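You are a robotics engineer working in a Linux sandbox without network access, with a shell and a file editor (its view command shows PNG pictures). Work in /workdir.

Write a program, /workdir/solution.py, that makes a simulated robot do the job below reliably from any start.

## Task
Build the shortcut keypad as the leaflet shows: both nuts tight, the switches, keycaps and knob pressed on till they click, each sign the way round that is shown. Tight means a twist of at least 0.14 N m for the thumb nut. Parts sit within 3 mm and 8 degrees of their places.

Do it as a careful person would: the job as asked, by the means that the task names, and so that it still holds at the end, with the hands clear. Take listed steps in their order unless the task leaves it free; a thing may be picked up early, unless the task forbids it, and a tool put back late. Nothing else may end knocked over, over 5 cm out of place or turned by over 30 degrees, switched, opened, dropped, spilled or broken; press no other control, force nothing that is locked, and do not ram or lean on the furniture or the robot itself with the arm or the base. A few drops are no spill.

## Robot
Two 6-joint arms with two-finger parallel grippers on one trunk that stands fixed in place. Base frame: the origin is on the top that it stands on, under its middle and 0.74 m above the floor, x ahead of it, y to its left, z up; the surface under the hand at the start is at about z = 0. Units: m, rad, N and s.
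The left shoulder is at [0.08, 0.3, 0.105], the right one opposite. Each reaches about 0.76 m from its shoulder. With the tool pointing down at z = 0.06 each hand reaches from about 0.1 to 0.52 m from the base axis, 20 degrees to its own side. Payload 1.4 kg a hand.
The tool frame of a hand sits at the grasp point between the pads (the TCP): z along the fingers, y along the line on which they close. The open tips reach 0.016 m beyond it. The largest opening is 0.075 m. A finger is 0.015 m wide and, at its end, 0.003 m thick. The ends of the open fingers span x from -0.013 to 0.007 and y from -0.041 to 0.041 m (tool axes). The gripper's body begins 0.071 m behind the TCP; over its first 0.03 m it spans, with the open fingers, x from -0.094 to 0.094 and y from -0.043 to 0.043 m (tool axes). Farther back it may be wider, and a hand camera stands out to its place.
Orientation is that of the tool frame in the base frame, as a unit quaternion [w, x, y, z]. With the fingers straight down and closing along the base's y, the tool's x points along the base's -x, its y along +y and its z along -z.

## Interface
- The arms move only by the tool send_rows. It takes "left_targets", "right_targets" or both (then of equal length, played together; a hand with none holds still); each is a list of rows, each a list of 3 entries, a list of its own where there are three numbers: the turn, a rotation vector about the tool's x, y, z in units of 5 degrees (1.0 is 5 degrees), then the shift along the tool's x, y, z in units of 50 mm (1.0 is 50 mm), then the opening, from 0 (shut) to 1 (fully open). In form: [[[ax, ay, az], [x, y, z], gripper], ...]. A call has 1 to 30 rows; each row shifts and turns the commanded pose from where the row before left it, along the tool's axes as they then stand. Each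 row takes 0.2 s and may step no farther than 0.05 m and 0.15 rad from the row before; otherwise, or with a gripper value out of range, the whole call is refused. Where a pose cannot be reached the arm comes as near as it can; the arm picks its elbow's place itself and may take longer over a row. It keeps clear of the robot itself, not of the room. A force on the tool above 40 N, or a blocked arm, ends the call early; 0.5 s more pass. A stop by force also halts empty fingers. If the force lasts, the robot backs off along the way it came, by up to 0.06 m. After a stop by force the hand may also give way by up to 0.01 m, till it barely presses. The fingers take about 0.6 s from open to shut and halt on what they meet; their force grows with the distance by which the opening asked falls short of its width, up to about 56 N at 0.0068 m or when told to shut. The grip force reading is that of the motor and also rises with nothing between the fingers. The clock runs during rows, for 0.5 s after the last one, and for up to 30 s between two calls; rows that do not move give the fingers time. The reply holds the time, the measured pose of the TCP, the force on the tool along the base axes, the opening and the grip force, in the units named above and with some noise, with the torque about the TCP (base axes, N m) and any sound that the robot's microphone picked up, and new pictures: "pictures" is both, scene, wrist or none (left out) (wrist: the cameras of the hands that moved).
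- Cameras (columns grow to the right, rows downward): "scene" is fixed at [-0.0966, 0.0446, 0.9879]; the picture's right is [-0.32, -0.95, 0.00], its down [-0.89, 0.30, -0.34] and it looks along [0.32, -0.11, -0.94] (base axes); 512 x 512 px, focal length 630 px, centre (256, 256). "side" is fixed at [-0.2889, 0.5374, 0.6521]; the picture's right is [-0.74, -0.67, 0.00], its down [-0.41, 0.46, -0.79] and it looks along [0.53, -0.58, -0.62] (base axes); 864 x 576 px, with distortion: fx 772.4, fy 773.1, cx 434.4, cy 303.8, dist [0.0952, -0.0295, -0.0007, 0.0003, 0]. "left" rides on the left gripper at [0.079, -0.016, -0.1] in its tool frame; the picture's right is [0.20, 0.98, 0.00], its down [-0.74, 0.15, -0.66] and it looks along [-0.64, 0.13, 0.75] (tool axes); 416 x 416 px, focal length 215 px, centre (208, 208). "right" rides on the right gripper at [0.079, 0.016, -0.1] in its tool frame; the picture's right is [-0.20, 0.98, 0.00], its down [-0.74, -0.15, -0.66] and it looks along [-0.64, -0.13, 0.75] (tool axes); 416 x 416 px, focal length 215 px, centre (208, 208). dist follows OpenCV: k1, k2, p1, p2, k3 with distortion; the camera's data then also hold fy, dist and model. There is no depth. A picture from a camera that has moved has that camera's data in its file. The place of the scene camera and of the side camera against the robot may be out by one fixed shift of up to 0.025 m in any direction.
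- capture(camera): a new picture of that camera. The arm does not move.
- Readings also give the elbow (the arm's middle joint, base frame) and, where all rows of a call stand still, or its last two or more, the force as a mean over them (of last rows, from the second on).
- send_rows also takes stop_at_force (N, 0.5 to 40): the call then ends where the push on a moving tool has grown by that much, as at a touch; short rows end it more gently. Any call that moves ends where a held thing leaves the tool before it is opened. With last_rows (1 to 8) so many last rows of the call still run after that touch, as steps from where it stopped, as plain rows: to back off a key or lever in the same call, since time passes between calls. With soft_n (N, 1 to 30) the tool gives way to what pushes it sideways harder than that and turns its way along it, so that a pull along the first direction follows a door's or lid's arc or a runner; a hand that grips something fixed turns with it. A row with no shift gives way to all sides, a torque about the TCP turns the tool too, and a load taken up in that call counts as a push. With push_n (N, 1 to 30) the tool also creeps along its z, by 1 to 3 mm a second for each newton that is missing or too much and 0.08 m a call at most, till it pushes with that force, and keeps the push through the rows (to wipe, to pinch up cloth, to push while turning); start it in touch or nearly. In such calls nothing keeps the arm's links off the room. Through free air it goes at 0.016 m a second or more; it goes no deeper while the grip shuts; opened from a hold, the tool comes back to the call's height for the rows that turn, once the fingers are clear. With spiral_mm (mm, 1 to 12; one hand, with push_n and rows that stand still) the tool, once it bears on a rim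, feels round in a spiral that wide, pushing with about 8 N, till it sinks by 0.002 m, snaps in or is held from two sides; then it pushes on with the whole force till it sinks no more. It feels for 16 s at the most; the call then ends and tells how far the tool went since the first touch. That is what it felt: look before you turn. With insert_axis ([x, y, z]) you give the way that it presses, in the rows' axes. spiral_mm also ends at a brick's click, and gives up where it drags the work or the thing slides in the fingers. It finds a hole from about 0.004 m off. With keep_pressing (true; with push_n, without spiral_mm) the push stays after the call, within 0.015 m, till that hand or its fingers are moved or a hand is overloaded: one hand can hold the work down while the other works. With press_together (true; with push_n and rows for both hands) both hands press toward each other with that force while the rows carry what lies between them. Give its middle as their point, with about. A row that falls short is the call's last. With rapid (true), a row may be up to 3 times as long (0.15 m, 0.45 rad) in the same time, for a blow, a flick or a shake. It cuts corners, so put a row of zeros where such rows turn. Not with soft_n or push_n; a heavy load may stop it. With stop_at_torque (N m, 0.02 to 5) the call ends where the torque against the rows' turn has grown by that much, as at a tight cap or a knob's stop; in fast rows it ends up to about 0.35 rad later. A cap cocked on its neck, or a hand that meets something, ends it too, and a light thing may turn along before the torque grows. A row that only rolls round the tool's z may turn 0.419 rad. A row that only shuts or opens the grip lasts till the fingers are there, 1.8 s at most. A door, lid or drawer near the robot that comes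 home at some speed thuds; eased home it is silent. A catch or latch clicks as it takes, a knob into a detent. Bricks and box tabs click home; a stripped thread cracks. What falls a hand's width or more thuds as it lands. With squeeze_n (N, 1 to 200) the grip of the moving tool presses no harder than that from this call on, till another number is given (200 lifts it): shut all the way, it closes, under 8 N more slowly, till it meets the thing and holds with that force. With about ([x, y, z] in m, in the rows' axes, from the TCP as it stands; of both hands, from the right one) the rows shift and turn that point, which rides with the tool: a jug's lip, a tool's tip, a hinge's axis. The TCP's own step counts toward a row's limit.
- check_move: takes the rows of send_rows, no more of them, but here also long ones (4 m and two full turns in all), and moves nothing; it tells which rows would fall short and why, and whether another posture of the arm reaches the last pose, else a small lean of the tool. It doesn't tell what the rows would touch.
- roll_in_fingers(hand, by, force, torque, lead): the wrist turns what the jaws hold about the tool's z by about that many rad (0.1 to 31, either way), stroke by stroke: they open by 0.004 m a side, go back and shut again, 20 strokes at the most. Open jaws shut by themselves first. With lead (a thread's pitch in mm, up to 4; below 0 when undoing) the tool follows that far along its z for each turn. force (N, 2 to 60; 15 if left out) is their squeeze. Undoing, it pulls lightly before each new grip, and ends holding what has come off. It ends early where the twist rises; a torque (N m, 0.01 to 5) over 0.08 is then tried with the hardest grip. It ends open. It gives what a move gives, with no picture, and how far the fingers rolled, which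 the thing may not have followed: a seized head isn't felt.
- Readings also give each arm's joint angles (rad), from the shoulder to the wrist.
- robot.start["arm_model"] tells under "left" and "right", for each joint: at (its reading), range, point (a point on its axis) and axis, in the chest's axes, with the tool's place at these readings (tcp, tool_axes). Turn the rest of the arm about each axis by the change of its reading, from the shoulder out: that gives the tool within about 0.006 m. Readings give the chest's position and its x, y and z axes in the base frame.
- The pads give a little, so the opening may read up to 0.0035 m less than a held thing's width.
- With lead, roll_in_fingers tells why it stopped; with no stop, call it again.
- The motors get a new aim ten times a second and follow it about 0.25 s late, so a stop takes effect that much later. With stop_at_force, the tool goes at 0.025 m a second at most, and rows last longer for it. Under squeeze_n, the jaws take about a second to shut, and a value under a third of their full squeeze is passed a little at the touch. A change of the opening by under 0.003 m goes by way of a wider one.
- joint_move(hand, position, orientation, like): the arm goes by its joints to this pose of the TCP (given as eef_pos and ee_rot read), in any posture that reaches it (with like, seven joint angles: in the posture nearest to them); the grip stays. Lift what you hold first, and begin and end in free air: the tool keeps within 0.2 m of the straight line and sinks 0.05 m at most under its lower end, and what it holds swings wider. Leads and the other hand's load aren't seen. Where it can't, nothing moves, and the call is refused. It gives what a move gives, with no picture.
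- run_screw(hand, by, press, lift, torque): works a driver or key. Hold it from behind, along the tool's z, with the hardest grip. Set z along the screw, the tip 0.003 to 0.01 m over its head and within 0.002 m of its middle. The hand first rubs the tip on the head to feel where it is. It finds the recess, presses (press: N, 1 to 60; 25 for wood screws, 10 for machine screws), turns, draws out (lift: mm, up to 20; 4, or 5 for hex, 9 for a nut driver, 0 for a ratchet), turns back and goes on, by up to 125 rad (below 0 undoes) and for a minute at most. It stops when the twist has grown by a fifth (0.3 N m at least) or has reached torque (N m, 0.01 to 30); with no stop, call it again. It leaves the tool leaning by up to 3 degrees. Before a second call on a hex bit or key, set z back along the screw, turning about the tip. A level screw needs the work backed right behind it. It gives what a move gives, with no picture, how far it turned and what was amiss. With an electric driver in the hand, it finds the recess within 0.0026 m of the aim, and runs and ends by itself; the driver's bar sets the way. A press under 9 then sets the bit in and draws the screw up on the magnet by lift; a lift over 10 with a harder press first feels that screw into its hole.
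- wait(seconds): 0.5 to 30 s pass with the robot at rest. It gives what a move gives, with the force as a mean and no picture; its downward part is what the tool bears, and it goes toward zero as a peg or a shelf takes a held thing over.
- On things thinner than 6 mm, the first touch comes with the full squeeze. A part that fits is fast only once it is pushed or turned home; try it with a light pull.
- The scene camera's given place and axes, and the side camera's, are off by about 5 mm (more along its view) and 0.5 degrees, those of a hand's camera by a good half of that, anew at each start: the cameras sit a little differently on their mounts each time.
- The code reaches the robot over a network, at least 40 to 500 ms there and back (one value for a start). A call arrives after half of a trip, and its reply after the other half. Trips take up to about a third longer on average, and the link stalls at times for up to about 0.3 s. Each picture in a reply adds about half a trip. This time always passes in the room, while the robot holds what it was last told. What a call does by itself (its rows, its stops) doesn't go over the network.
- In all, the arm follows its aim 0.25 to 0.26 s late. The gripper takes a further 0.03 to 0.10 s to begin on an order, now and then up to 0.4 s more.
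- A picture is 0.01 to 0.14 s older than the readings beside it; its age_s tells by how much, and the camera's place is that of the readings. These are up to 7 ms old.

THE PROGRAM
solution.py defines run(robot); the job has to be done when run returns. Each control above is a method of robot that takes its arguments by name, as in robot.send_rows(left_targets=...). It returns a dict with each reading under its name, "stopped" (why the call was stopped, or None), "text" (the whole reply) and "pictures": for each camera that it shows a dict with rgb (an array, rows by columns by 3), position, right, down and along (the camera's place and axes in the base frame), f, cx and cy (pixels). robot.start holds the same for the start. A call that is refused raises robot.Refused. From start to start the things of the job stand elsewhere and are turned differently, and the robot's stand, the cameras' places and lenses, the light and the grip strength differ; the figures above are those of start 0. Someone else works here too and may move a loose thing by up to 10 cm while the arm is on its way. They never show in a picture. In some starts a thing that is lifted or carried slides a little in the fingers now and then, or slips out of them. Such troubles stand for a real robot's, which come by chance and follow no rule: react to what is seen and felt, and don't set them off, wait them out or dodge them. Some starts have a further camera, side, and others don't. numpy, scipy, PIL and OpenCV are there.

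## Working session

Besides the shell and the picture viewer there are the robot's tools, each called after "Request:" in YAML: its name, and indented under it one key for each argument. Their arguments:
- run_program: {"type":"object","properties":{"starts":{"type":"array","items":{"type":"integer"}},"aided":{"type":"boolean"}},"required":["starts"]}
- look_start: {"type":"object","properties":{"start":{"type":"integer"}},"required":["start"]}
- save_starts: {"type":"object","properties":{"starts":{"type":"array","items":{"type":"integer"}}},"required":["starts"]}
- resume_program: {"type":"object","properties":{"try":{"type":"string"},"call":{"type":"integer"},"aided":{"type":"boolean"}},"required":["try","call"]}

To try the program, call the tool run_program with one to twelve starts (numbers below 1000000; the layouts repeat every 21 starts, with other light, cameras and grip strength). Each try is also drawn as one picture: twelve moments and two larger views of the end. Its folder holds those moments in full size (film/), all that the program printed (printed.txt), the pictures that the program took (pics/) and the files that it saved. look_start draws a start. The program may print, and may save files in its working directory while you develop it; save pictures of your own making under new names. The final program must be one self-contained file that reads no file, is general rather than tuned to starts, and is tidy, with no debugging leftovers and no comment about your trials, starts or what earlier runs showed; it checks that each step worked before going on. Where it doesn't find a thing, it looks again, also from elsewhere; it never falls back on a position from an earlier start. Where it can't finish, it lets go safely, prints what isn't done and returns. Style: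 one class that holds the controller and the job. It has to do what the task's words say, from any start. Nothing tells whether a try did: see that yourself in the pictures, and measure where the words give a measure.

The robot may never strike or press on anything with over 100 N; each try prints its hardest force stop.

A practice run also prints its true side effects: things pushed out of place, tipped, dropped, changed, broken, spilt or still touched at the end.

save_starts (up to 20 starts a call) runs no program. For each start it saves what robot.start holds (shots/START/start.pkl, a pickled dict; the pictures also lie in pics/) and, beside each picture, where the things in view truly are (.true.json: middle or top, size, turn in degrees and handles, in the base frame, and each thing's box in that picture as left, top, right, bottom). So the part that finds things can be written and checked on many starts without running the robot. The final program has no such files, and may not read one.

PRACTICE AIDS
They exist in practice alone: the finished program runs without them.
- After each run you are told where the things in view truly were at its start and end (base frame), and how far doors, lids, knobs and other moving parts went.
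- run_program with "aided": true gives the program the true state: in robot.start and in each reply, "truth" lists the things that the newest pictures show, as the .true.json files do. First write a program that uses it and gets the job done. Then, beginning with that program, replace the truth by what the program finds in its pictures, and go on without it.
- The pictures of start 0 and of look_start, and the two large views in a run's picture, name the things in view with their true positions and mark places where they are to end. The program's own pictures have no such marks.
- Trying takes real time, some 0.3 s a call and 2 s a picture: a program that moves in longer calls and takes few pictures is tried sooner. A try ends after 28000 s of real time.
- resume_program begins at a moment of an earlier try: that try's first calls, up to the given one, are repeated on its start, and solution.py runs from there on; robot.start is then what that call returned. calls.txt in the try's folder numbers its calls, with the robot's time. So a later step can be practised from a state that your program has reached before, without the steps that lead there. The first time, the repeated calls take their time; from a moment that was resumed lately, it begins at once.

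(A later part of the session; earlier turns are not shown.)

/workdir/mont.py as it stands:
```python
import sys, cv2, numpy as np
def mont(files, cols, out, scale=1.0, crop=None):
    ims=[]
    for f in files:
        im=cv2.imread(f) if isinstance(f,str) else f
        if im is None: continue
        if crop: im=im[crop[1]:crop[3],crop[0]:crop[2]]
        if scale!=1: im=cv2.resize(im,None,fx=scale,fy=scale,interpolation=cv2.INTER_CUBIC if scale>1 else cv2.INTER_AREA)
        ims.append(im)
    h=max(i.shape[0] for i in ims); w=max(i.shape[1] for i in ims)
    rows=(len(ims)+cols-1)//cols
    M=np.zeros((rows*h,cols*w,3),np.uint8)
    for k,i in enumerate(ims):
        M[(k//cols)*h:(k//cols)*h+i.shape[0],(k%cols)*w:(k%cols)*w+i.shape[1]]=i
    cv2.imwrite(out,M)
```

```bash
cd /workdir; cat > truth.py <<'E'
import json, glob, pickle, numpy as np
def things(s):
    out=[]
    for f in sorted(glob.glob(f'shots/{s}/pics/*.true.json')):
        for t in json.load(open(f))['things']:
            if not any(o['name']==t['name'] and o['centre']==t['centre'] for o in out): out.append(t)
    return out
def start(s): return pickle.load(open(f'shots/{s}/start.pkl','rb'))
E
python3 -c "
from truth import *
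for s in range(0,23):
    T=things(s); d=start(s)
    print(s, list(d['pictures']).__len__(), len(T), ' | '.join(f\"{t['name'].split()[-1]} {t['centre'][0]:.3f} {t['centre'][1]:.3f} {t['foot_top_z'][0]} {t['yaw']:.0f} t{t['tilt']}\" for t in T if t['name'] in('keypad base','circuit board','switch plate')))
print(set((t['name'],tuple(t['size'])) for s in range(40) for t in things(s)))
"
```

```text
0 4 16 base 0.202 -0.019 0.0 -92 t0 | board 0.297 -0.050 0.01 -90 t0 | plate 0.371 -0.051 0.01 -85 t0
1 4 16 base 0.118 -0.071 0.0 93 t0 | board 0.346 -0.059 0.01 -87 t0 | plate 0.435 -0.059 0.01 -91 t0
2 4 16 base 0.234 -0.091 0.0 -98 t0 | board 0.354 -0.097 0.01 -87 t0 | plate 0.450 -0.099 0.01 -83 t0
3 4 16 base 0.215 -0.013 0.0 -87 t0 | board 0.343 0.266 0.0 151 t0 | plate 0.399 -0.056 0.01 -88 t0
4 4 16 base 0.197 -0.121 0.0 -1 t0 | board 0.377 0.032 0.0 -106 t3 | plate 0.419 -0.099 0.01 -89 t0
5 4 16 base 0.226 0.323 0.0 -85 t0 | board 0.166 0.101 0.0 -148 t0 | plate 0.440 0.339 0.01 -89 t0
6 4 16 base 0.263 -0.046 0.0 -93 t0 | board 0.347 0.000 0.01 -90 t0 | plate 0.420 0.008 0.01 -87 t0
7 4 16 base 0.248 0.164 0.0 -88 t0 | board 0.362 0.270 0.0 74 t5 | plate 0.424 0.194 0.01 -97 t0
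8 4 16 base 0.245 -0.097 0.0 -88 t0 | board 0.347 -0.050 0.01 -90 t0 | plate 0.444 -0.081 0.01 -91 t0
9 4 16 base 0.239 -0.114 0.0 -91 t0 | board 0.366 0.194 0.0 88 t0 | plate 0.436 -0.097 0.01 -99 t0
10 4 16 base 0.246 0.096 0.0 -91 t0 | board 0.380 0.178 0.0 73 t4 | plate 0.429 0.093 0.01 -93 t0
11 4 16 base 0.232 -0.081 0.0 -77 t0 | board 0.352 -0.102 0.01 -95 t0 | plate 0.455 -0.108 0.0 -85 t18
12 4 16 base 0.266 0.108 0.0 -88 t0 | board 0.350 0.091 0.01 -93 t0 | plate 0.427 0.100 0.01 -90 t0
13 4 16 base 0.157 0.022 0.0 89 t0 | board 0.302 -0.014 0.01 -103 t0 | plate 0.377 -0.050 0.01 -90 t0
14 4 16 base 0.248 0.005 0.0 -102 t0 | board 0.347 0.000 0.01 -90 t0 | plate 0.423 0.007 0.01 -96 t0
15 4 16 base 0.226 -0.076 0.0 -91 t0 | board 0.415 0.140 0.0 70 t0 | plate 0.427 -0.100 0.01 -90 t0
16 4 16 base 0.248 0.000 0.0 -90 t0 | board 0.152 -0.173 0.0 -178 t0 | plate 0.419 -0.008 0.01 -88 t0
17 4 16 base 0.261 -0.001 0.0 -93 t0 | board 0.347 0.000 0.01 -90 t0 | plate 0.422 -0.001 0.01 -83 t0
18 4 16 base 0.260 0.005 0.0 -87 t0 | board 0.353 0.008 0.01 -89 t0 | plate 0.421 0.001 0.01 -88 t0
19 4 16 base 0.238 -0.069 0.0 -91 t0 | board 0.383 -0.226 0.0 131 t4 | plate 0.453 -0.126 0.0 -84 t16
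20 4 16 base 0.234 -0.076 0.0 -93 t0 | board 0.355 -0.057 0.01 -106 t0 | plate 0.427 -0.100 0.01 -90 t0
21 4 16 base 0.202 -0.019 0.0 -92 t0 | board 0.297 -0.050 0.01 -90 t0 | plate 0.371 -0.051 0.01 -85 t0
22 4 16 base 0.118 -0.071 0.0 93 t0 | board 0.346 -0.059 0.01 -87 t0 | plate 0.435 -0.059 0.01 -91 t0
{('keypad base', (0.226, 0.074, 0.037)), ('switch plate', (0.214, 0.048, 0.004)), ('purple keycap', (0.018, 0.018, 0.011)), ('circuit board', (0.21, 0.044, 0.018)), ('thumb nut', (0.02, 0.02, 0.013)), ('pink keycap', (0.018, 0.018, 0.011)), ('orange keycap', (0.018, 0.018, 0.011)), ('green key switch', (0.016, 0.016, 0.016)), ('cream keycap', (0.018, 0.018, 0.011)), ('knurled knob', (0.022, 0.022, 0.017)), ('teal keycap', (0.018, 0.018, 0.011)), ('red key switch', (0.016, 0.016, 0.016)), ('brown key switch', (0.016, 0.016, 0.016)), ('yellow key switch', (0.016, 0.016, 0.016)), ('blue key switch', (0.016, 0.016, 0.016))}
```

```bash
cd /workdir; python3 -c "
from truth import *
import cv2
from mont import *
col={'red':(0,0,255),'blue':(255,0,0),'yellow':(0,255,255),'green':(0,200,0),'brown':(30,60,120),'teal':(160,160,0),'orange':(0,140,255),'purple':(200,0,140),'pink':(200,160,255),'cream':(200,230,230),'thumb':(0,160,200),'knurled':(0,0,0),'keypad':(60,60,60),'circuit':(0,120,0),'switch':(200,200,200)}
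ims=[]
S=330
for s in range(21):
    im=np.full((250,400,3),150,np.uint8)
    P=lambda x,y:(int(200-y*S),int(200-x*S))
    for c in [(0.06,0.3),(0.06,-0.3)]: cv2.circle(im,P(*c),12,(255,255,255),1)
    cv2.circle(im,P(0,0),3,(255,255,255),1)
    for t in things(s):
        a=np.radians(t['yaw']);u=np.array([np.cos(a),np.sin(a)]);v=np.array([-u[1],u[0]]);c=np.array(t['centre'][:2])
        pts=[P(*(c+u*i*t['size'][0]/2+v*j*t['size'][1]/2)) for i,j in[(1,1),(1,-1),(-1,-1),(-1,1)]]
        cv2.fillPoly(im,[np.array(pts)],col[t['name'].split()[0]])
        if t['size'][0]>.1: cv2.circle(im,P(*(c+u*.07)),2,(0,0,255),-1)
    cv2.putText(im,str(s),(5,20),0,.6,(0,0,0),2); cv2.rectangle(im,(0,0),(399,249),(0,0,0))
    ims.append(im)
mont(ims,4,'view/a.png')
A=np.array([t['centre'] for s in range(21) for t in things(s) if t['size'][0]<.1])
print(A.min(0),A.max(0))
for s in range(21):
    T=[t for t in things(s) if t['size'][0]<.1]
    C=np.array([t['centre'][:2] for t in T]); D=np.linalg.norm(C[:,None]-C[None],axis=2)+np.eye(len(C))
    r=np.minimum(np.linalg.norm(C-[.06,.3],axis=1),np.linalg.norm(C-[.06,-.3],axis=1))
    d=start(s)
    print(s,'mind %.3f'%D.min(),'r %.3f %.3f'%(r.min(),r.max()),[t['tilt'] for t in T if t['tilt']], d['left_eef_pos'],d['right_eef_pos'],d['chest position'],d['pictures']['scene']['position'],d['pictures']['scene']['f'],d['pictures']['left']['f'],d['pictures']['right']['f'])
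"
```

```text
[-0.004 -0.415  0.006] [0.484 0.571 0.009]
0 mind 0.052 r 0.097 0.343 [] [0.3972, 0.2953, 0.1179] [0.3948, -0.295, 0.1239] [0.0, 0.0002, 0.105] [-0.0966  0.0446  0.9879] 629.5 215.2 215.2
1 mind 0.059 r 0.100 0.437 [] [0.3982, 0.2958, 0.1193] [0.3966, -0.2952, 0.1192] [-0.0001, 0.0, 0.105] [-0.1221  0.0706  0.9507] 623.4 215.2 215.2
2 mind 0.052 r 0.150 0.423 [] [0.3963, 0.2954, 0.1126] [0.3972, -0.2954, 0.119] [-0.0001, -0.0, 0.105] [-0.0631  0.1646  0.9687] 648.8 215.2 215.2
3 mind 0.035 r 0.098 0.348 [] [0.3966, 0.295, 0.1124] [0.3968, -0.2953, 0.1191] [-0.0001, -0.0001, 0.1048] [-0.0926 -0.1465  0.9528] 581.2 215.2 215.2
4 mind 0.043 r 0.093 0.381 [] [0.396, 0.2958, 0.1124] [0.3971, -0.2955, 0.1192] [0.0, -0.0001, 0.1049] [0.3104 0.2472 0.97  ] 638.1 215.2 215.2
5 mind 0.045 r 0.091 0.449 [] [0.3968, 0.2948, 0.1128] [0.3969, -0.2953, 0.1193] [-0.0001, 0.0001, 0.1048] [0.1887 0.9573 0.6336] 516.4 215.2 215.2
6 mind 0.049 r 0.079 0.323 [] [0.3977, 0.295, 0.117] [0.3966, -0.2959, 0.12] [0.0002, 0.0001, 0.1049] [ 0.2698 -0.7929  0.4011] 703.4 215.2 215.2
7 mind 0.074 r 0.096 0.441 [] [0.3978, 0.2951, 0.1126] [0.3977, -0.2954, 0.1192] [-0.0001, -0.0, 0.105] [-0.1209 -0.4026  0.8815] 703.4 215.2 215.2
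8 mind 0.049 r 0.119 0.469 [] [0.3924, 0.2952, 0.1128] [0.3969, -0.2951, 0.1187] [0.0001, 0.0, 0.105] [-0.0996  0.0573  0.9332] 610.1 215.2 215.2
9 mind 0.054 r 0.108 0.346 [] [0.3986, 0.2953, 0.1132] [0.3978, -0.2953, 0.1195] [0.0001, -0.0001, 0.1051] [-0.0375  0.405   0.8573] 558.7 215.2 215.2
10 mind 0.052 r 0.080 0.369 [] [0.398, 0.2951, 0.1234] [0.394, -0.2958, 0.1226] [-0.0001, -0.0001, 0.1049] [-0.1257 -0.3824  0.8499] 601.5 215.2 215.2
11 mind 0.060 r 0.096 0.391 [] [0.3981, 0.2958, 0.108] [0.3989, -0.2962, 0.1262] [0.0002, 0.0, 0.105] [-0.2719  0.4783  0.6922] 458.5 215.2 215.2
12 mind 0.043 r 0.131 0.369 [] [0.3967, 0.2952, 0.1125] [0.3966, -0.2954, 0.1194] [-0.0001, 0.0, 0.105] [-0.1489 -0.3908  0.7544] 670.1 215.2 215.2
13 mind 0.042 r 0.100 0.363 [] [0.3961, 0.2951, 0.1122] [0.3969, -0.2954, 0.119] [0.0, 0.0001, 0.1049] [-0.0746  0.4163  0.8504] 607.7 215.2 215.2
14 mind 0.046 r 0.131 0.386 [] [0.3974, 0.2949, 0.1128] [0.3976, -0.2954, 0.1193] [-0.0001, -0.0, 0.1049] [0.3965 0.7449 0.5025] 498.1 215.2 215.2
15 mind 0.042 r 0.074 0.385 [] [0.3957, 0.2953, 0.1123] [0.3974, -0.2951, 0.1187] [-0.0001, -0.0, 0.1049] [-0.1332  0.3543  0.8155] 625.9 215.2 215.2
16 mind 0.045 r 0.129 0.384 [] [0.3956, 0.2955, 0.1126] [0.3979, -0.2952, 0.1189] [0.0001, -0.0001, 0.1049] [-0.1714 -0.9476  0.8153] 703.4 215.2 215.2
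17 mind 0.052 r 0.131 0.313 [] [0.3981, 0.2953, 0.1164] [0.3958, -0.2952, 0.1201] [-0.0001, -0.0002, 0.105] [-0.5106  0.8752  0.4847] 703.4 215.2 215.2
18 mind 0.068 r 0.102 0.388 [] [0.3969, 0.2952, 0.1128] [0.3969, -0.2949, 0.119] [0.0001, 0.0, 0.1051] [ 0.3523 -0.7531  0.3565] 665.0 215.2 215.2
19 mind 0.060 r 0.080 0.478 [] [0.3963, 0.295, 0.1068] [0.3981, -0.2948, 0.1237] [-0.0001, -0.0001, 0.105] [0.2705 0.8246 0.3966] 636.9 215.2 215.2
20 mind 0.046 r 0.119 0.432 [] [0.3957, 0.2955, 0.1124] [0.3967, -0.2955, 0.1187] [-0.0, -0.0001, 0.105] [0.3623 0.736  0.4703] 594.2 215.2 215.2
```

View /workdir/view/a.png

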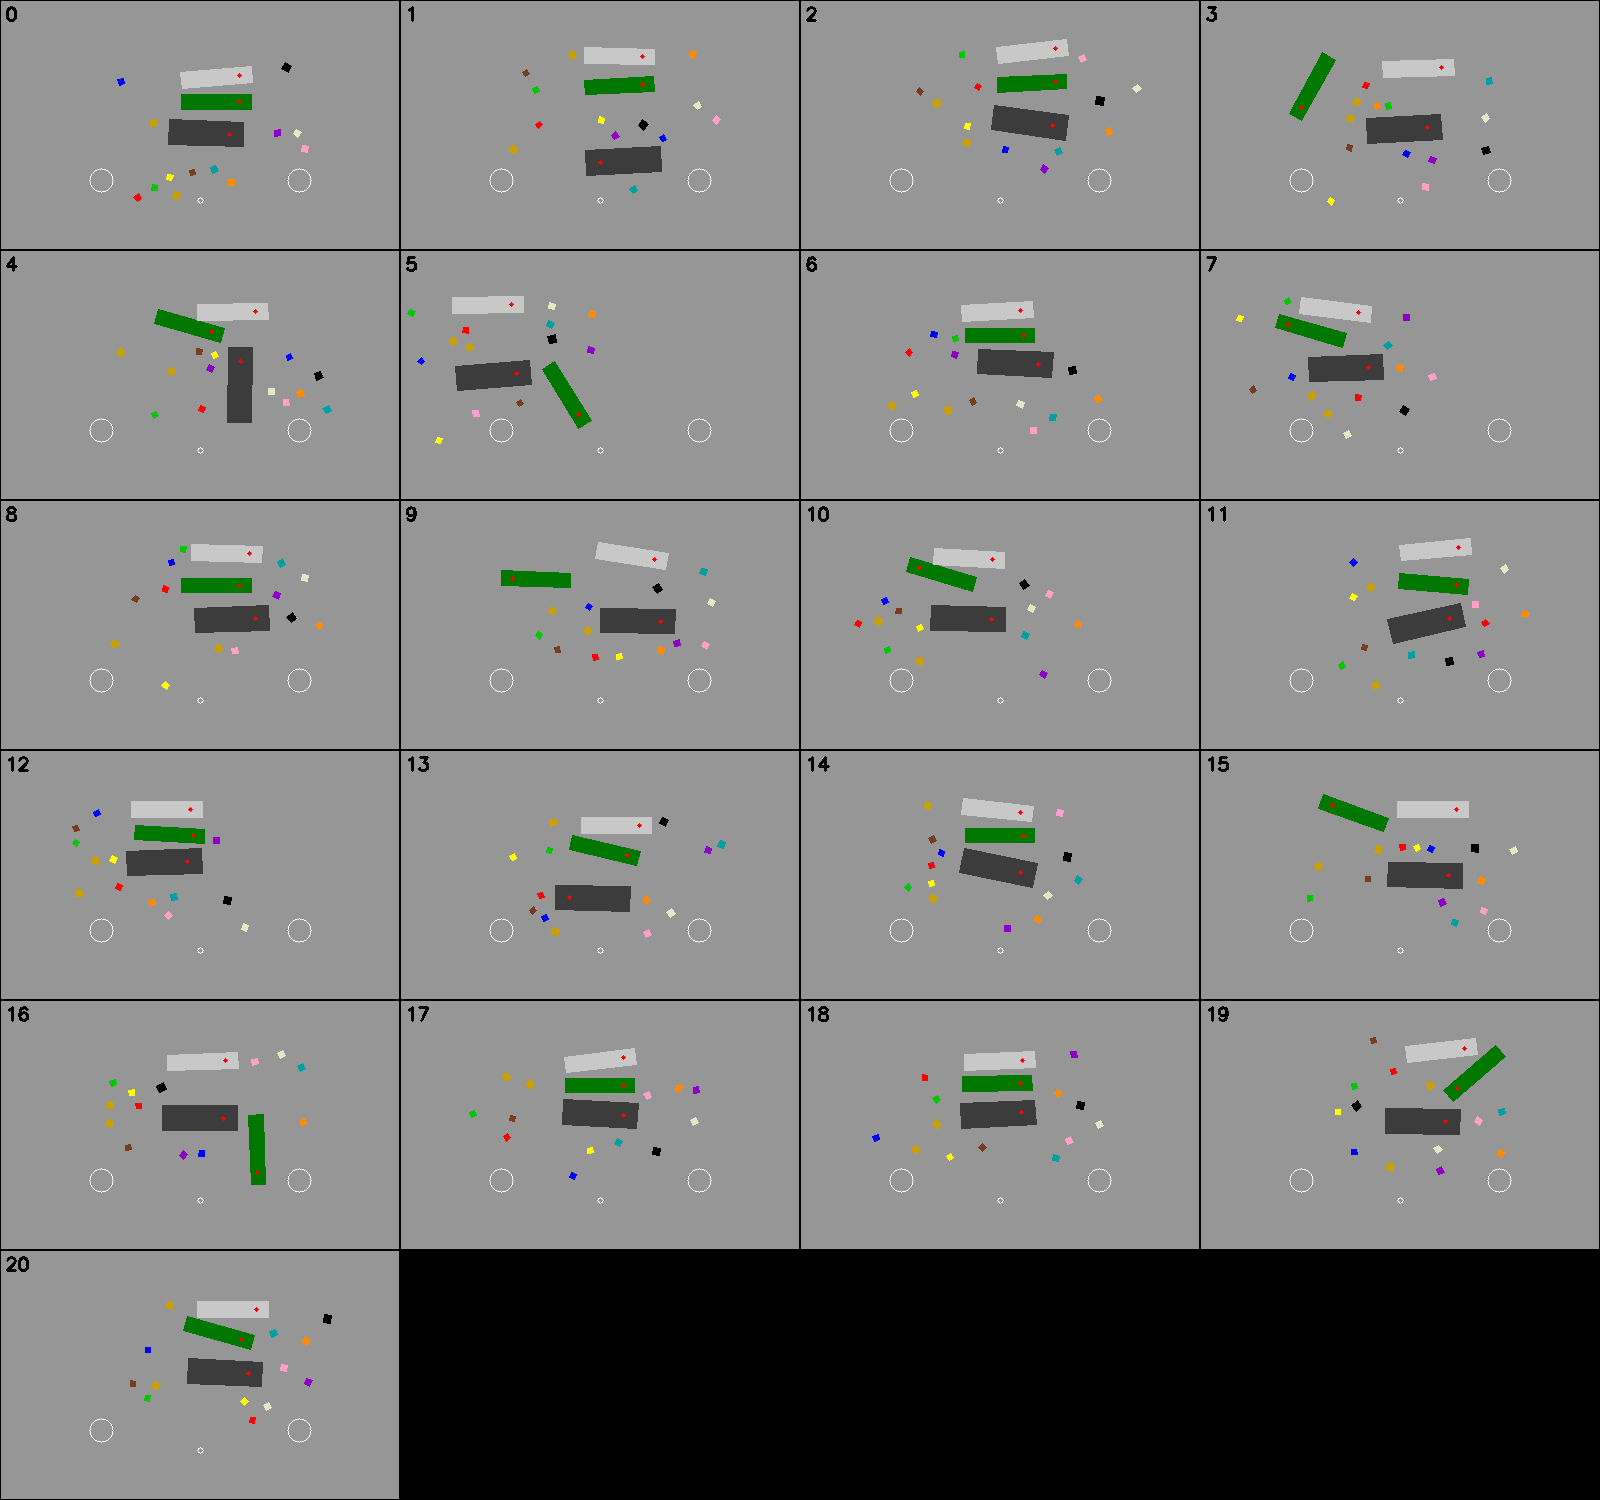

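```bash
cd /workdir; python3 -c "
from mont import *
import cv2
def c(s,cam,box,sc):
    im=cv2.imread(f'shots/{s}/pics/000_{cam}.png')[box[1]:box[3],box[0]:box[2]]
    return cv2.resize(im,(780,600),interpolation=cv2.INTER_CUBIC)
mont([c(1,'scene',(150,0,410,200),3),c(8,'scene',(90,0,350,200),3),c(3,'scene',(220,0,480,200),3),c(15,'scene',(0,30,260,230),3)],2,'view/a.png')
"
```

```text
(no output)
```

View /workdir/view/a.png

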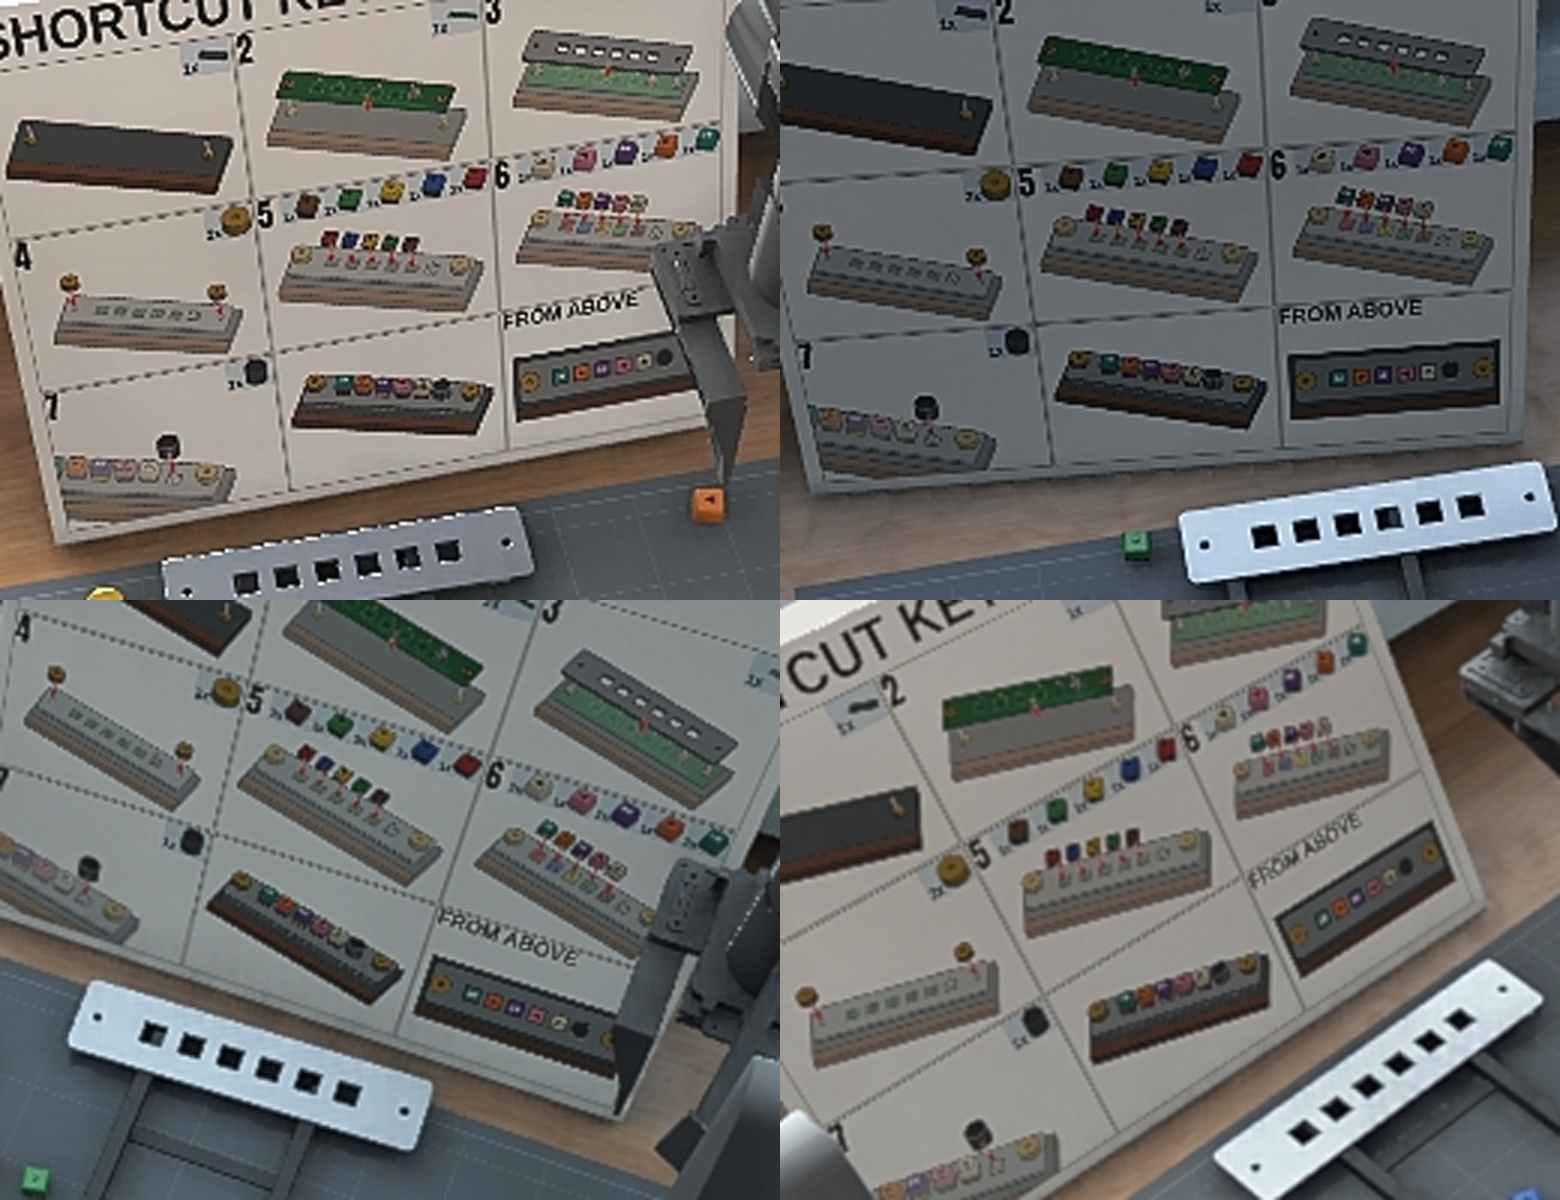

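```bash
cd /workdir; cat > base.py <<'E'
import numpy as np, pickle, os, time
from scipy.spatial.transform import Rotation as Rot
def rv(v): return Rot.from_rotvec(v).as_matrix()
def logR(R): return Rot.from_matrix(R).as_rotvec()
def mk(R,p):
    T=np.eye(4);T[:3,:3]=R;T[:3,3]=p;return T
def inv(T): return mk(T[:3,:3].T,-T[:3,:3].T@T[:3,3])
DOWN=np.diag([-1.,1,-1])
def down(yaw,pitch=0): return rv([0,0,np.radians(yaw)])@DOWN@rv([0,np.radians(pitch),0])
def pose(r,h):
    w,x,y,z=r[h+'_ee_rot']; return mk(Rot.from_quat([x,y,z,w]).as_matrix(),r[h+'_eef_pos'])
class X:
    def __init__(s,robot):
        s.r=robot; s.last=robot.start; s.log=[('start',None,robot.start)]
        s.cmd={h:pose(s.last,h) for h in('left','right')}; s.g={'left':1.,'right':1.}
    def call(s,name,**k):
        t=time.time()
        r=getattr(s.r,name)(**k); s.log.append((name,k,r,{h:s.cmd[h].copy() for h in s.cmd},time.time()-t))
        if 'left_eef_pos' in r: s.last=r
        return r
    def rows(s,h,T,step=.03,turn=.12,n=None):
        A=s.cmd[h]; d=T[:3,3]-A[:3,3]; w=logR(A[:3,:3].T@T[:3,:3])
        n=n or max(1,int(np.ceil(max(np.linalg.norm(d)/step,np.linalg.norm(w)/turn))))
        out=[];R=A[:3,:3]
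        for i in range(n):
            out.append([(w/n/np.radians(5)).tolist(),(R.T@d/n/.05).tolist(),s.g[h]]); R=R@rv(w/n)
        s.cmd[h]=T.copy(); return out
    def go(s,h,p,R=None,still=0,step=.03,n=None,**k):
        T=mk(s.cmd[h][:3,:3] if R is None else R,p)
        rows=s.rows(h,T,step,n=n)+[[[0,0,0],[0,0,0],s.g[h]]]*still
        while len(rows)>30:
            s.call('send_rows',**{h+'_targets':rows[:30]}); rows=rows[30:]
        r=s.call('send_rows',**{h+'_targets':rows},**k)
        s.show(h); return r
    def show(s,h):
        r=s.last;M=pose(r,h);C=s.cmd[h]
        print(h,'t%.1f'%r['clock'],'cmd',C[:3,3].round(4),'err mm',((M[:3,3]-C[:3,3])*1e3).round(1),'deg',np.degrees(logR(M[:3,:3]@C[:3,:3].T)).round(2),'F',r[h+'_wrist_force'],'q',r[h+'_joint angles'],r['stopped'])
    def grip(s,h,g,**k):
        s.g[h]=g; return s.call('send_rows',**{h+'_targets':[[[0,0,0],[0,0,0],g]]},**k)
    def save(s): pickle.dump(s.log,open('log.pkl','wb'))
E
cat > e1.py <<'E'
def run(robot):
    print(os.getcwd(), os.listdir('.'), os.path.exists('/workdir/base.py'), dir(robot))
    x=X(robot); h='left'
    try:
        for i in range(2):
            r=x.go(h,x.cmd[h][:3,3],still=2)
        print(r['text'])
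        x.go(h,[.33,.25,.12],down(0),pictures='wrist')
        x.go(h,[.33,.25,.12],still=3)
        x.go(h,[.33,.25,.12],still=3)
        r=x.go(h,[.35,.24,.05],down(0),pictures='wrist')
        print(r['text'])
        x.go(h,[.3,.2,.15],down(-45),pictures='wrist')
        x.go(h,[.25,.05,.15],down(-60),pictures='wrist')
        x.go(h,[.2,-.02,.1],down(-90),pictures='wrist')
        x.go(h,[.2,.03,.06],down(-90),pictures='wrist')
        x.go(h,[.3,-.04,.06],down(-90),pictures='wrist')
        x.go(h,[.3,-.11,.05],down(-90),pictures='wrist')
        x.go(h,[.37,-.04,.06],down(-90),pictures='wrist')
        x.go(h,[.3,.2,.15],down(-30),pictures='wrist')
        h='right'
        x.go(h,[.25,-.26,.1],down(0),pictures='wrist')
        x.go(h,[.24,-.26,.03],down(0),pictures='wrist')
        x.go(h,[.3,-.22,.12],down(0),pictures='wrist')
        x.go(h,[.42,-.17,.1],down(0),pictures='wrist')
        x.go(h,[.45,-.17,.08],down(0),pictures='wrist')
        r=x.call('check_move',right_targets=[[[0,0,0],[-10,0,0],1]]); print(r)
    finally: x.save()
E
cat base.py e1.py > solution.py
```

```text
(no output)
```

Request:
run_program:
  starts: [0]
  aided: true

```text
start 0: the program ran to its end; ended at 30 s after 20 calls; force stops 0; side effects: keypad leaflet is still touched; picture: runs/003_start0/film.png
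truly, at the start (base frame, m): keypad base middle [0.202, -0.019, 0.019], turned -92.0 degrees; circuit board middle [0.297, -0.05, 0.019], turned -90.0 degrees; switch plate middle [0.371, -0.051, 0.012], turned -85.0 degrees; thumb nut middle [0.233, 0.14, 0.007], turned -83.0 degrees; thumb nut middle [0.014, 0.071, 0.007], turned 162.0 degrees; red key switch middle [0.007, 0.189, 0.008], turned -52.0 degrees; blue key switch middle [0.358, 0.239, 0.008], turned 14.0 degrees; yellow key switch middle [0.068, 0.091, 0.008], turned -13.0 degrees; green key switch middle [0.037, 0.137, 0.008], turned -5.0 degrees; brown key switch middle [0.084, 0.023, 0.008], turned -74.0 degrees; teal keycap middle [0.093, -0.043, 0.006], turned 22.0 degrees; orange keycap middle [0.052, -0.096, 0.006], turned -179.0 degrees; purple keycap middle [0.203, -0.235, 0.006], turned 2.0 degrees; pink keycap middle [0.155, -0.318, 0.006], turned 169.0 degrees; cream keycap middle [0.202, -0.295, 0.006], turned 50.0 degrees; knurled knob middle [0.401, -0.263, 0.009], turned 60.0 degrees
truly, at the end (base frame, m): keypad base middle [0.202, -0.019, 0.019], turned -92.0 degrees; circuit board middle [0.297, -0.05, 0.019], turned -90.0 degrees; switch plate middle [0.371, -0.051, 0.012], turned -85.0 degrees; thumb nut middle [0.233, 0.14, 0.007], turned -83.0 degrees; thumb nut middle [0.014, 0.071, 0.007], turned 162.0 degrees; red key switch middle [0.007, 0.189, 0.008], turned -52.0 degrees; blue key switch middle [0.358, 0.239, 0.008], turned 14.0 degrees; yellow key switch middle [0.068, 0.091, 0.008], turned -13.0 degrees; green key switch middle [0.037, 0.137, 0.008], turned -5.0 degrees; brown key switch middle [0.084, 0.023, 0.008], turned -74.0 degrees; teal keycap middle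 [0.093, -0.043, 0.006], turned 22.0 degrees; orange keycap middle [0.052, -0.096, 0.006], turned -179.0 degrees; purple keycap middle [0.203, -0.235, 0.006], turned 2.0 degrees; pink keycap middle [0.155, -0.318, 0.006], turned 169.0 degrees; cream keycap middle [0.202, -0.295, 0.006], turned 50.0 degrees; knurled knob middle [0.401, -0.263, 0.009], turned 60.0 degrees
)', 'right hand would fall short': 'row 1 (row 1: joint 4 at its end (1 is at the shoulder); short by 0.477 m and 0.0 rad; no clear posture reaches the last pose from here)', 'truth': [{'name': 'keypad base', 'centre': [0.202, -0.019, 0.019], 'size': [0.226, 0.074, 0.037], 'yaw': -92.0, 'tilt': 0, 'foot_top_z': [0.0, 0.037]}, {'name': 'circuit board', 'centre': [0.297, -0.05, 0.019], 'size': [0.21, 0.044, 0.018], 'yaw': -90.0, 'tilt': 0, 'foot_top_z': [0.01, 0.028]}, {'name': 'switch plate', 'centre': [0.371, -0.051, 0.012], 'size': [0.214, 0.048, 0.004], 'yaw': -85.0, 'tilt': 0, 'foot_top_z': [0.01, 0.014]}, {'name': 'thumb nut', 'centre': [0.233, 0.14, 0.007], 'size': [0.02, 0.02, 0.013], 'yaw': -83.0, 'tilt': 0, 'foot_top_z': [0.0, 0.013]}, {'name': 'thumb nut', 'centre': [0.014, 0.071, 0.007], 'size': [0.02, 0.02, 0.013], 'yaw': 162.0, 'tilt': 0, 'foot_top_z': [0.0, 0.013]}, {'name': 'red key switch', 'centre': [0.007, 0.189, 0.008], 'size': [0.016, 0.016, 0.016], 'yaw': -52.0, 'tilt': 0, 'foot_top_z': [0.0, 0.016]}, {'name': 'blue key switch', 'centre': [0.358, 0.239, 0.008], 'size': [0.016, 0.016, 0.016], 'yaw': 14.0, 'tilt': 0, 'foot_top_z': [0.0, 0.016]}, {'name': 'yellow key switch', 'centre': [0.068, 0.091, 0.008], 'size': [0.016, 0.016, 0.016], 'yaw': -13.0, 'tilt': 0, 'foot_top_z': [0.0, 0.016]}, {'name': 'green key switch', 'centre': [0.037, 0.137, 0.008], 'size': [0.016, 0.016, 0.016], 'yaw':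 -5.0, 'tilt': 0, 'foot_top_z': [0.0, 0.016]}, {'name': 'brown key switch', 'centre': [0.084, 0.023, 0.008], 'size': [0.016, 0.016, 0.016], 'yaw': -74.0, 'tilt': 0, 'foot_top_z': [0.0, 0.016]}, {'name': 'teal keycap', 'centre': [0.093, -0.043, 0.006], 'size': [0.018, 0.018, 0.011], 'yaw': 22.0, 'tilt': 0, 'foot_top_z': [0.0, 0.011]}, {'name': 'orange keycap', 'centre': [0.052, -0.096, 0.006], 'size': [0.018, 0.018, 0.011], 'yaw': -179.0, 'tilt': 0, 'foot_top_z': [0.0, 0.011]}, {'name': 'purple keycap', 'centre': [0.203, -0.235, 0.006], 'size': [0.018, 0.018, 0.011], 'yaw': 2.0, 'tilt': 0, 'foot_top_z': [0.0, 0.011]}, {'name': 'pink keycap', 'centre': [0.155, -0.318, 0.006], 'size': [0.018, 0.018, 0.011], 'yaw': 169.0, 'tilt': 0, 'foot_top_z': [0.0, 0.011]}, {'name': 'cream keycap', 'centre': [0.202, -0.295, 0.006], 'size': [0.018, 0.018, 0.011], 'yaw': 50.0, 'tilt': 0, 'foot_top_z': [0.0, 0.011]}, {'name': 'knurled knob', 'centre': [0.401, -0.263, 0.009], 'size': [0.022, 0.022, 0.017], 'yaw': 60.0, 'tilt': 0, 'foot_top_z': [0.0, 0.017]}], 'pictures': {}}
```

```bash
cd /workdir; ls runs/003_start0 runs/003_start0/pics; cut -c1-400 runs/003_start0/printed.txt; head -30 runs/003_start0/calls.txt | cut -c1-150
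```

```text
runs/003_start0:
calls.txt
film
film.png
log.pkl
pics
printed.txt
solution.py

runs/003_start0/pics:
000_left.json
000_left.png
000_right.json
000_right.png
000_scene.json
000_scene.png
000_side.json
000_side.png
003_left.json
003_left.png
007_left.json
007_left.png
008_left.json
008_left.png
009_left.json
009_left.png
011_left.json
011_left.png
012_left.json
012_left.png
013_left.json
013_left.png
014_left.json
014_left.png
016_left.json
016_left.png
017_left.json
017_left.png
018_right.json
018_right.png
020_right.json
020_right.png
021_right.json
021_right.png
022_right.json
022_right.png
023_right.json
023_right.png
/workdir/runs/003_start0 ['.link', 'solution.py', 'printed.txt', 'pics'] True ['Refused', '__class__', '__delattr__', '__dict__', '__dir__', '__doc__', '__eq__', '__firstlineno__', '__format__', '__ge__', '__getattr__', '__getattribute__', '__getstate__', '__gt__', '__hash__', '__init__', '__init_subclass__', '__le__', '__lt__', '__module__', '__ne__', '__new__', '__reduce__', '__reduce_ex__', '__
left t1.3 cmd [0.3972 0.2953 0.1179] err mm [ 0.1 -0.3  0. ] deg [-0.   -0.12 -0.11] F [0.1, -0.6, -0.2] q [0.009, 0.443, 0.0, 1.312, 1.4, 1.564, 0.012] None
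left t2.5 cmd [0.3972 0.2953 0.1179] err mm [ 0.1 -0.3  0. ] deg [-0.   -0.12 -0.11] F [0.6, 0.2, 0.0] q [0.009, 0.443, 0.0, 1.312, 1.4, 1.564, 0.012] None
clock: 2.5
left_eef_pos: [0.3973, 0.295, 0.1179]
left_ee_rot: [-0.007, -0.001, 1.0, -0.004]
left_wrist_force: [0.6, 0.2, 0.0]
left_mean force: [0.07, -0.03, 0.21]
left_ft_torque: [-0.01, 0.0, -0.01]
left_finger_gap: 0.075
left_finger_force: 0.1
left_joint angles: [0.009, 0.443, 0.0, 1.312, 1.4, 1.564, 0.012]
left_elbow: [0.194, 0.2992, 0.344]
right_eef_pos: [0.3948, -0.2947, 0.1239]
right_ee_rot: [-0.018, -0.001, 1.0, 0.004]
right_wrist_force: [-0.1, -0.1, 0.4]
right_mean force: [0.01, 0.15, 0.04]
right_ft_torque: [-0.03, -0.01, -0.01]
right_finger_gap: 0.0751
right_finger_force: 0.1
right_joint angles: [0.01, 0.456, 0.0, 1.274, 1.449, 1.564, 0.009]
right_elbow: [0.195, -0.3, 0.3399]
left joints allow a turn about the tool's z of: [2.094, -2.094]
chest position: [0.0, 0.0002, 0.105]
chest axes: [[1.0, 0.0, 0.0], [0.0, 1.0, 0.0], [0.0, 0.0, 1.0]]
left t3.8 cmd [0.33 0.25 0.12] err mm [ 1.7  1.8 -0.9] deg [-0.46  0.69 -0.23] F [1.9, 0.8, 1.5] q [0.148, 0.19, 0.0, 1.642, 1.321, 1.562, 0.145] None
left t5.3 cmd [0.33 0.25 0.12] err mm [ 1.4  1.7 -1. ] deg [-0.46  0.8  -0.23] F [1.2, -0.4, 0.3] q [0.148, 0.19, 0.0, 1.642, 1.321, 1.562, 0.145] None
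left t6.8 cmd [0.33 0.25 0.12] err mm [ 1.3  1.7 -1. ] deg [-0.46  0.8  -0.34] F [1.6, -0.7, 0.7] q [0.148, 0.19, 0.0, 1.642, 1.321, 1.562, 0.145] None
left t8.0 cmd [0.35 0.24 0.05] err mm [1.6 0.2 5.6] deg [-0.57 -0.57 -0.23] F [-0.4, -0.2, 0.6] q [0.173, 0.283, 0.0, 1.777, 1.07, 1.562, 0.169] None
clock: 8.0
left_eef_pos: [0.3516, 0.2402, 0.0556]
left_ee_rot: [0.005, 0.002, 1.0, -0.005]
left_wrist_force: [-0.4, -0.2, 0.6]
left_ft_torque: [0.01, 0.04, -0.02]
left_finger_gap: 0.075
left_finger_force: 0.0
left_joint angles: [0.173, 0.283, 0.0, 1.777, 1.07, 1.562, 0.169]
left_elbow: [0.1522, 0.2837, 0.3581]
right_eef_pos: [0.3948, -0.2947, 0.1239]
right_ee_rot: [-0.018, -0.001, 1.0, 0.004]
right_wrist_force: [0.6, 0.0, -0.5]
right_ft_torque: [0.0, 0.01, 0.0]
right_finger_gap: 0.0751
right_finger_force: 0.2
right_joint angles: [0.01, 0.456, 0.0, 1.274, 1.449, 1.564, 0.009]
right_elbow: [0.195, -0.3, 0.3399]
left joints allow a turn about the tool's z of: [2.269, -1.92]
chest position: [0.0, 0.0002, 0.105]
chest axes: [[1.0, 0.0, 0.0], [0.0, 1.0, 0.0], [0.0, 0.0, 1.0]]
left t10.3 cmd [0.3  0.2  0.15] err mm [ 0.2  0.5 -3.9] deg [0.11 0.57 0.69] F [1.2, -0.9, 1.1] q [0.445, 0.122, 0.0, 1.613, 1.417, 1.569, -0.328] None
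left t12.2 cmd [0.25 0.05 0.15] err mm [0.4 2.3 0.3] deg [-0.26  0.02  0.1 ] F [-2.2, 1.9, -1.2] q [0.93, 0.33, 0.0, 1.337, 1.47, 1.569, -0.115] None
left t13.9 cmd [ 0.2  -0.02  0.1 ] err mm [1.1 1.5 3.9] deg [-0.49 -0.16  0.81] F [0.6, 0.0, 0.5] q [1.197, 0.45, 0.0, 1.353, 1.33, 1.571, -0.36] None
left t15.3 cmd [0.2  0.03 0.06] err mm [-2.  -0.8 -2.8] deg [0.41 0.24 0.16] F [0.3, -1.5, -0.3] q [1.157, 0.309, 0.0, 1.738, 1.101, 1.571, -0.412] None
left t17.0 cmd [ 0.3  -0.04  0.06] err mm [-2.7 -0.4  2.6] deg [-0.57 -0.41  0.16] F [-2.6, 1.8, -0.2] q [1.018, 0.733, 0.0, 1.068, 1.326, 1.571, -0.552] None
left t18.4 cmd [ 0.3  -0.11  0.05] err mm [ 3.4 19.8  5.8] deg [-1.46 -0.81 -0.32] F [-2.4, 3.4, -0.6] q [1.061, 1.016, 0.0, 0.583, 1.513, 1.571, -0.515] None
left t20.0 cmd [ 0.37 -0.04  0.06] err mm [-2.3 22.6 -4.3] deg [0.89 0.57 0.16] F [-1.1, 0.7, -1.8] q [0.866, 0.913, 0.0, 0.784, 1.464, 1.573, -0.702] None
left t22.5 cmd [0.3  0.2  0.15] err mm [ 2.4 20.3  0. ] deg [-0.01 -0.47 -0.74] F [1.7, 0.0, 0.8] q [0.351, 0.096, 0.0, 1.625, 1.414, 1.573, -0.185] None
right t24.4 cmd [ 0.25 -0.26  0.1 ] err mm [ 1.8 -0.4  1.5] deg [0.34 0.23 0.  ] F [1.3, -1.0, 0.9] q [0.162, -0.119, 0.0, 2.032, 1.232, 1.566, 0.162] None
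right t25.7 cmd [ 0.24 -0.26  0.03] err mm [2.3 0.5 3.6] deg [ 0.34 -0.46 -0.11] F [-0.2, -1.2, 0.8] q [0.173, -0.103, 0.0, 2.293, 0.942, 1.566, 0.175] None
right t27.2 cmd [ 0.3  -0.22  0.12] err mm [-1.7 -1.4 -1.5] deg [0.34 0.11 0.11] F [-2.2, -0.6, -1.2] q [0.269, 0.079, 0.0, 1.77, 1.293, 1.564, 0.265] None
right t29.0 cmd [ 0.42 -0.17  0.1 ] err mm [-1.7 -1.3  2.5] deg [0.34 0.   0.23] F [-2.5, -1.5, -1.1] q [0.307, 0.606, 0.0, 1.124, 1.41, 1.564, 0.304] None
right t30.1 cmd [ 0.45 -0.17  0.08] err mm [-3.5  4.3 12.5] deg [ 0.8  -1.03  0.57] F [-5.9, -0.6, 2.2] q [0.3, 0.728, 0.0, 0.958, 1.435, 1.562, 0.291] None
{'stopped': None, 'text': 'right hand would fall short: row 1 (row 1: joint 4 at its end (1 is at the shoulder); short by 0.477 m and 0.0 rad; no clear posture reaches the last pose from here)', 'right hand would fall short': 'row 1 (row 1: joint 4 at its end (1 is at the shoulder); short by 0.477 m and 0.0 rad; no clear posture reaches the last pose from here)', 'truth': [{'name': 'keypad base', 
1 1.3 s send_rows
2 2.5 s send_rows
3 3.8 s send_rows
4 5.3 s send_rows
5 6.8 s send_rows
6 8.0 s send_rows
7 10.3 s send_rows
8 12.2 s send_rows
9 13.9 s send_rows
10 15.3 s send_rows
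11 17.0 s send_rows
12 18.4 s send_rows
13 20.0 s send_rows
14 22.5 s send_rows
15 24.4 s send_rows
16 25.7 s send_rows
17 27.2 s send_rows
18 29.0 s send_rows
19 30.1 s send_rows
20 30.3 s check_move
```

```bash
cd /workdir; python3 -c "
from mont import *
d='runs/003_start0/pics/'
mont([d+f for f in ['007_left.png','011_left.png','012_left.png','013_left.png','014_left.png','016_left.png']],3,'view/a.png',1.5)
mont([d+f for f in ['018_right.png','020_right.png','022_right.png','023_right.png']],2,'view/b.png',1.8)
"; cat runs/003_start0/pics/011_left.json
```

```text
{"position": [0.1831, 0.0611, 0.2039], "right": [0.976, 0.2175, -0.0012], "down": [0.1632, -0.7292, 0.6645], "along": [0.1436, -0.6488, -0.7472], "f": 215.2, "cx": 208.0, "cy": 208.0, "age_s": 0.046}
```

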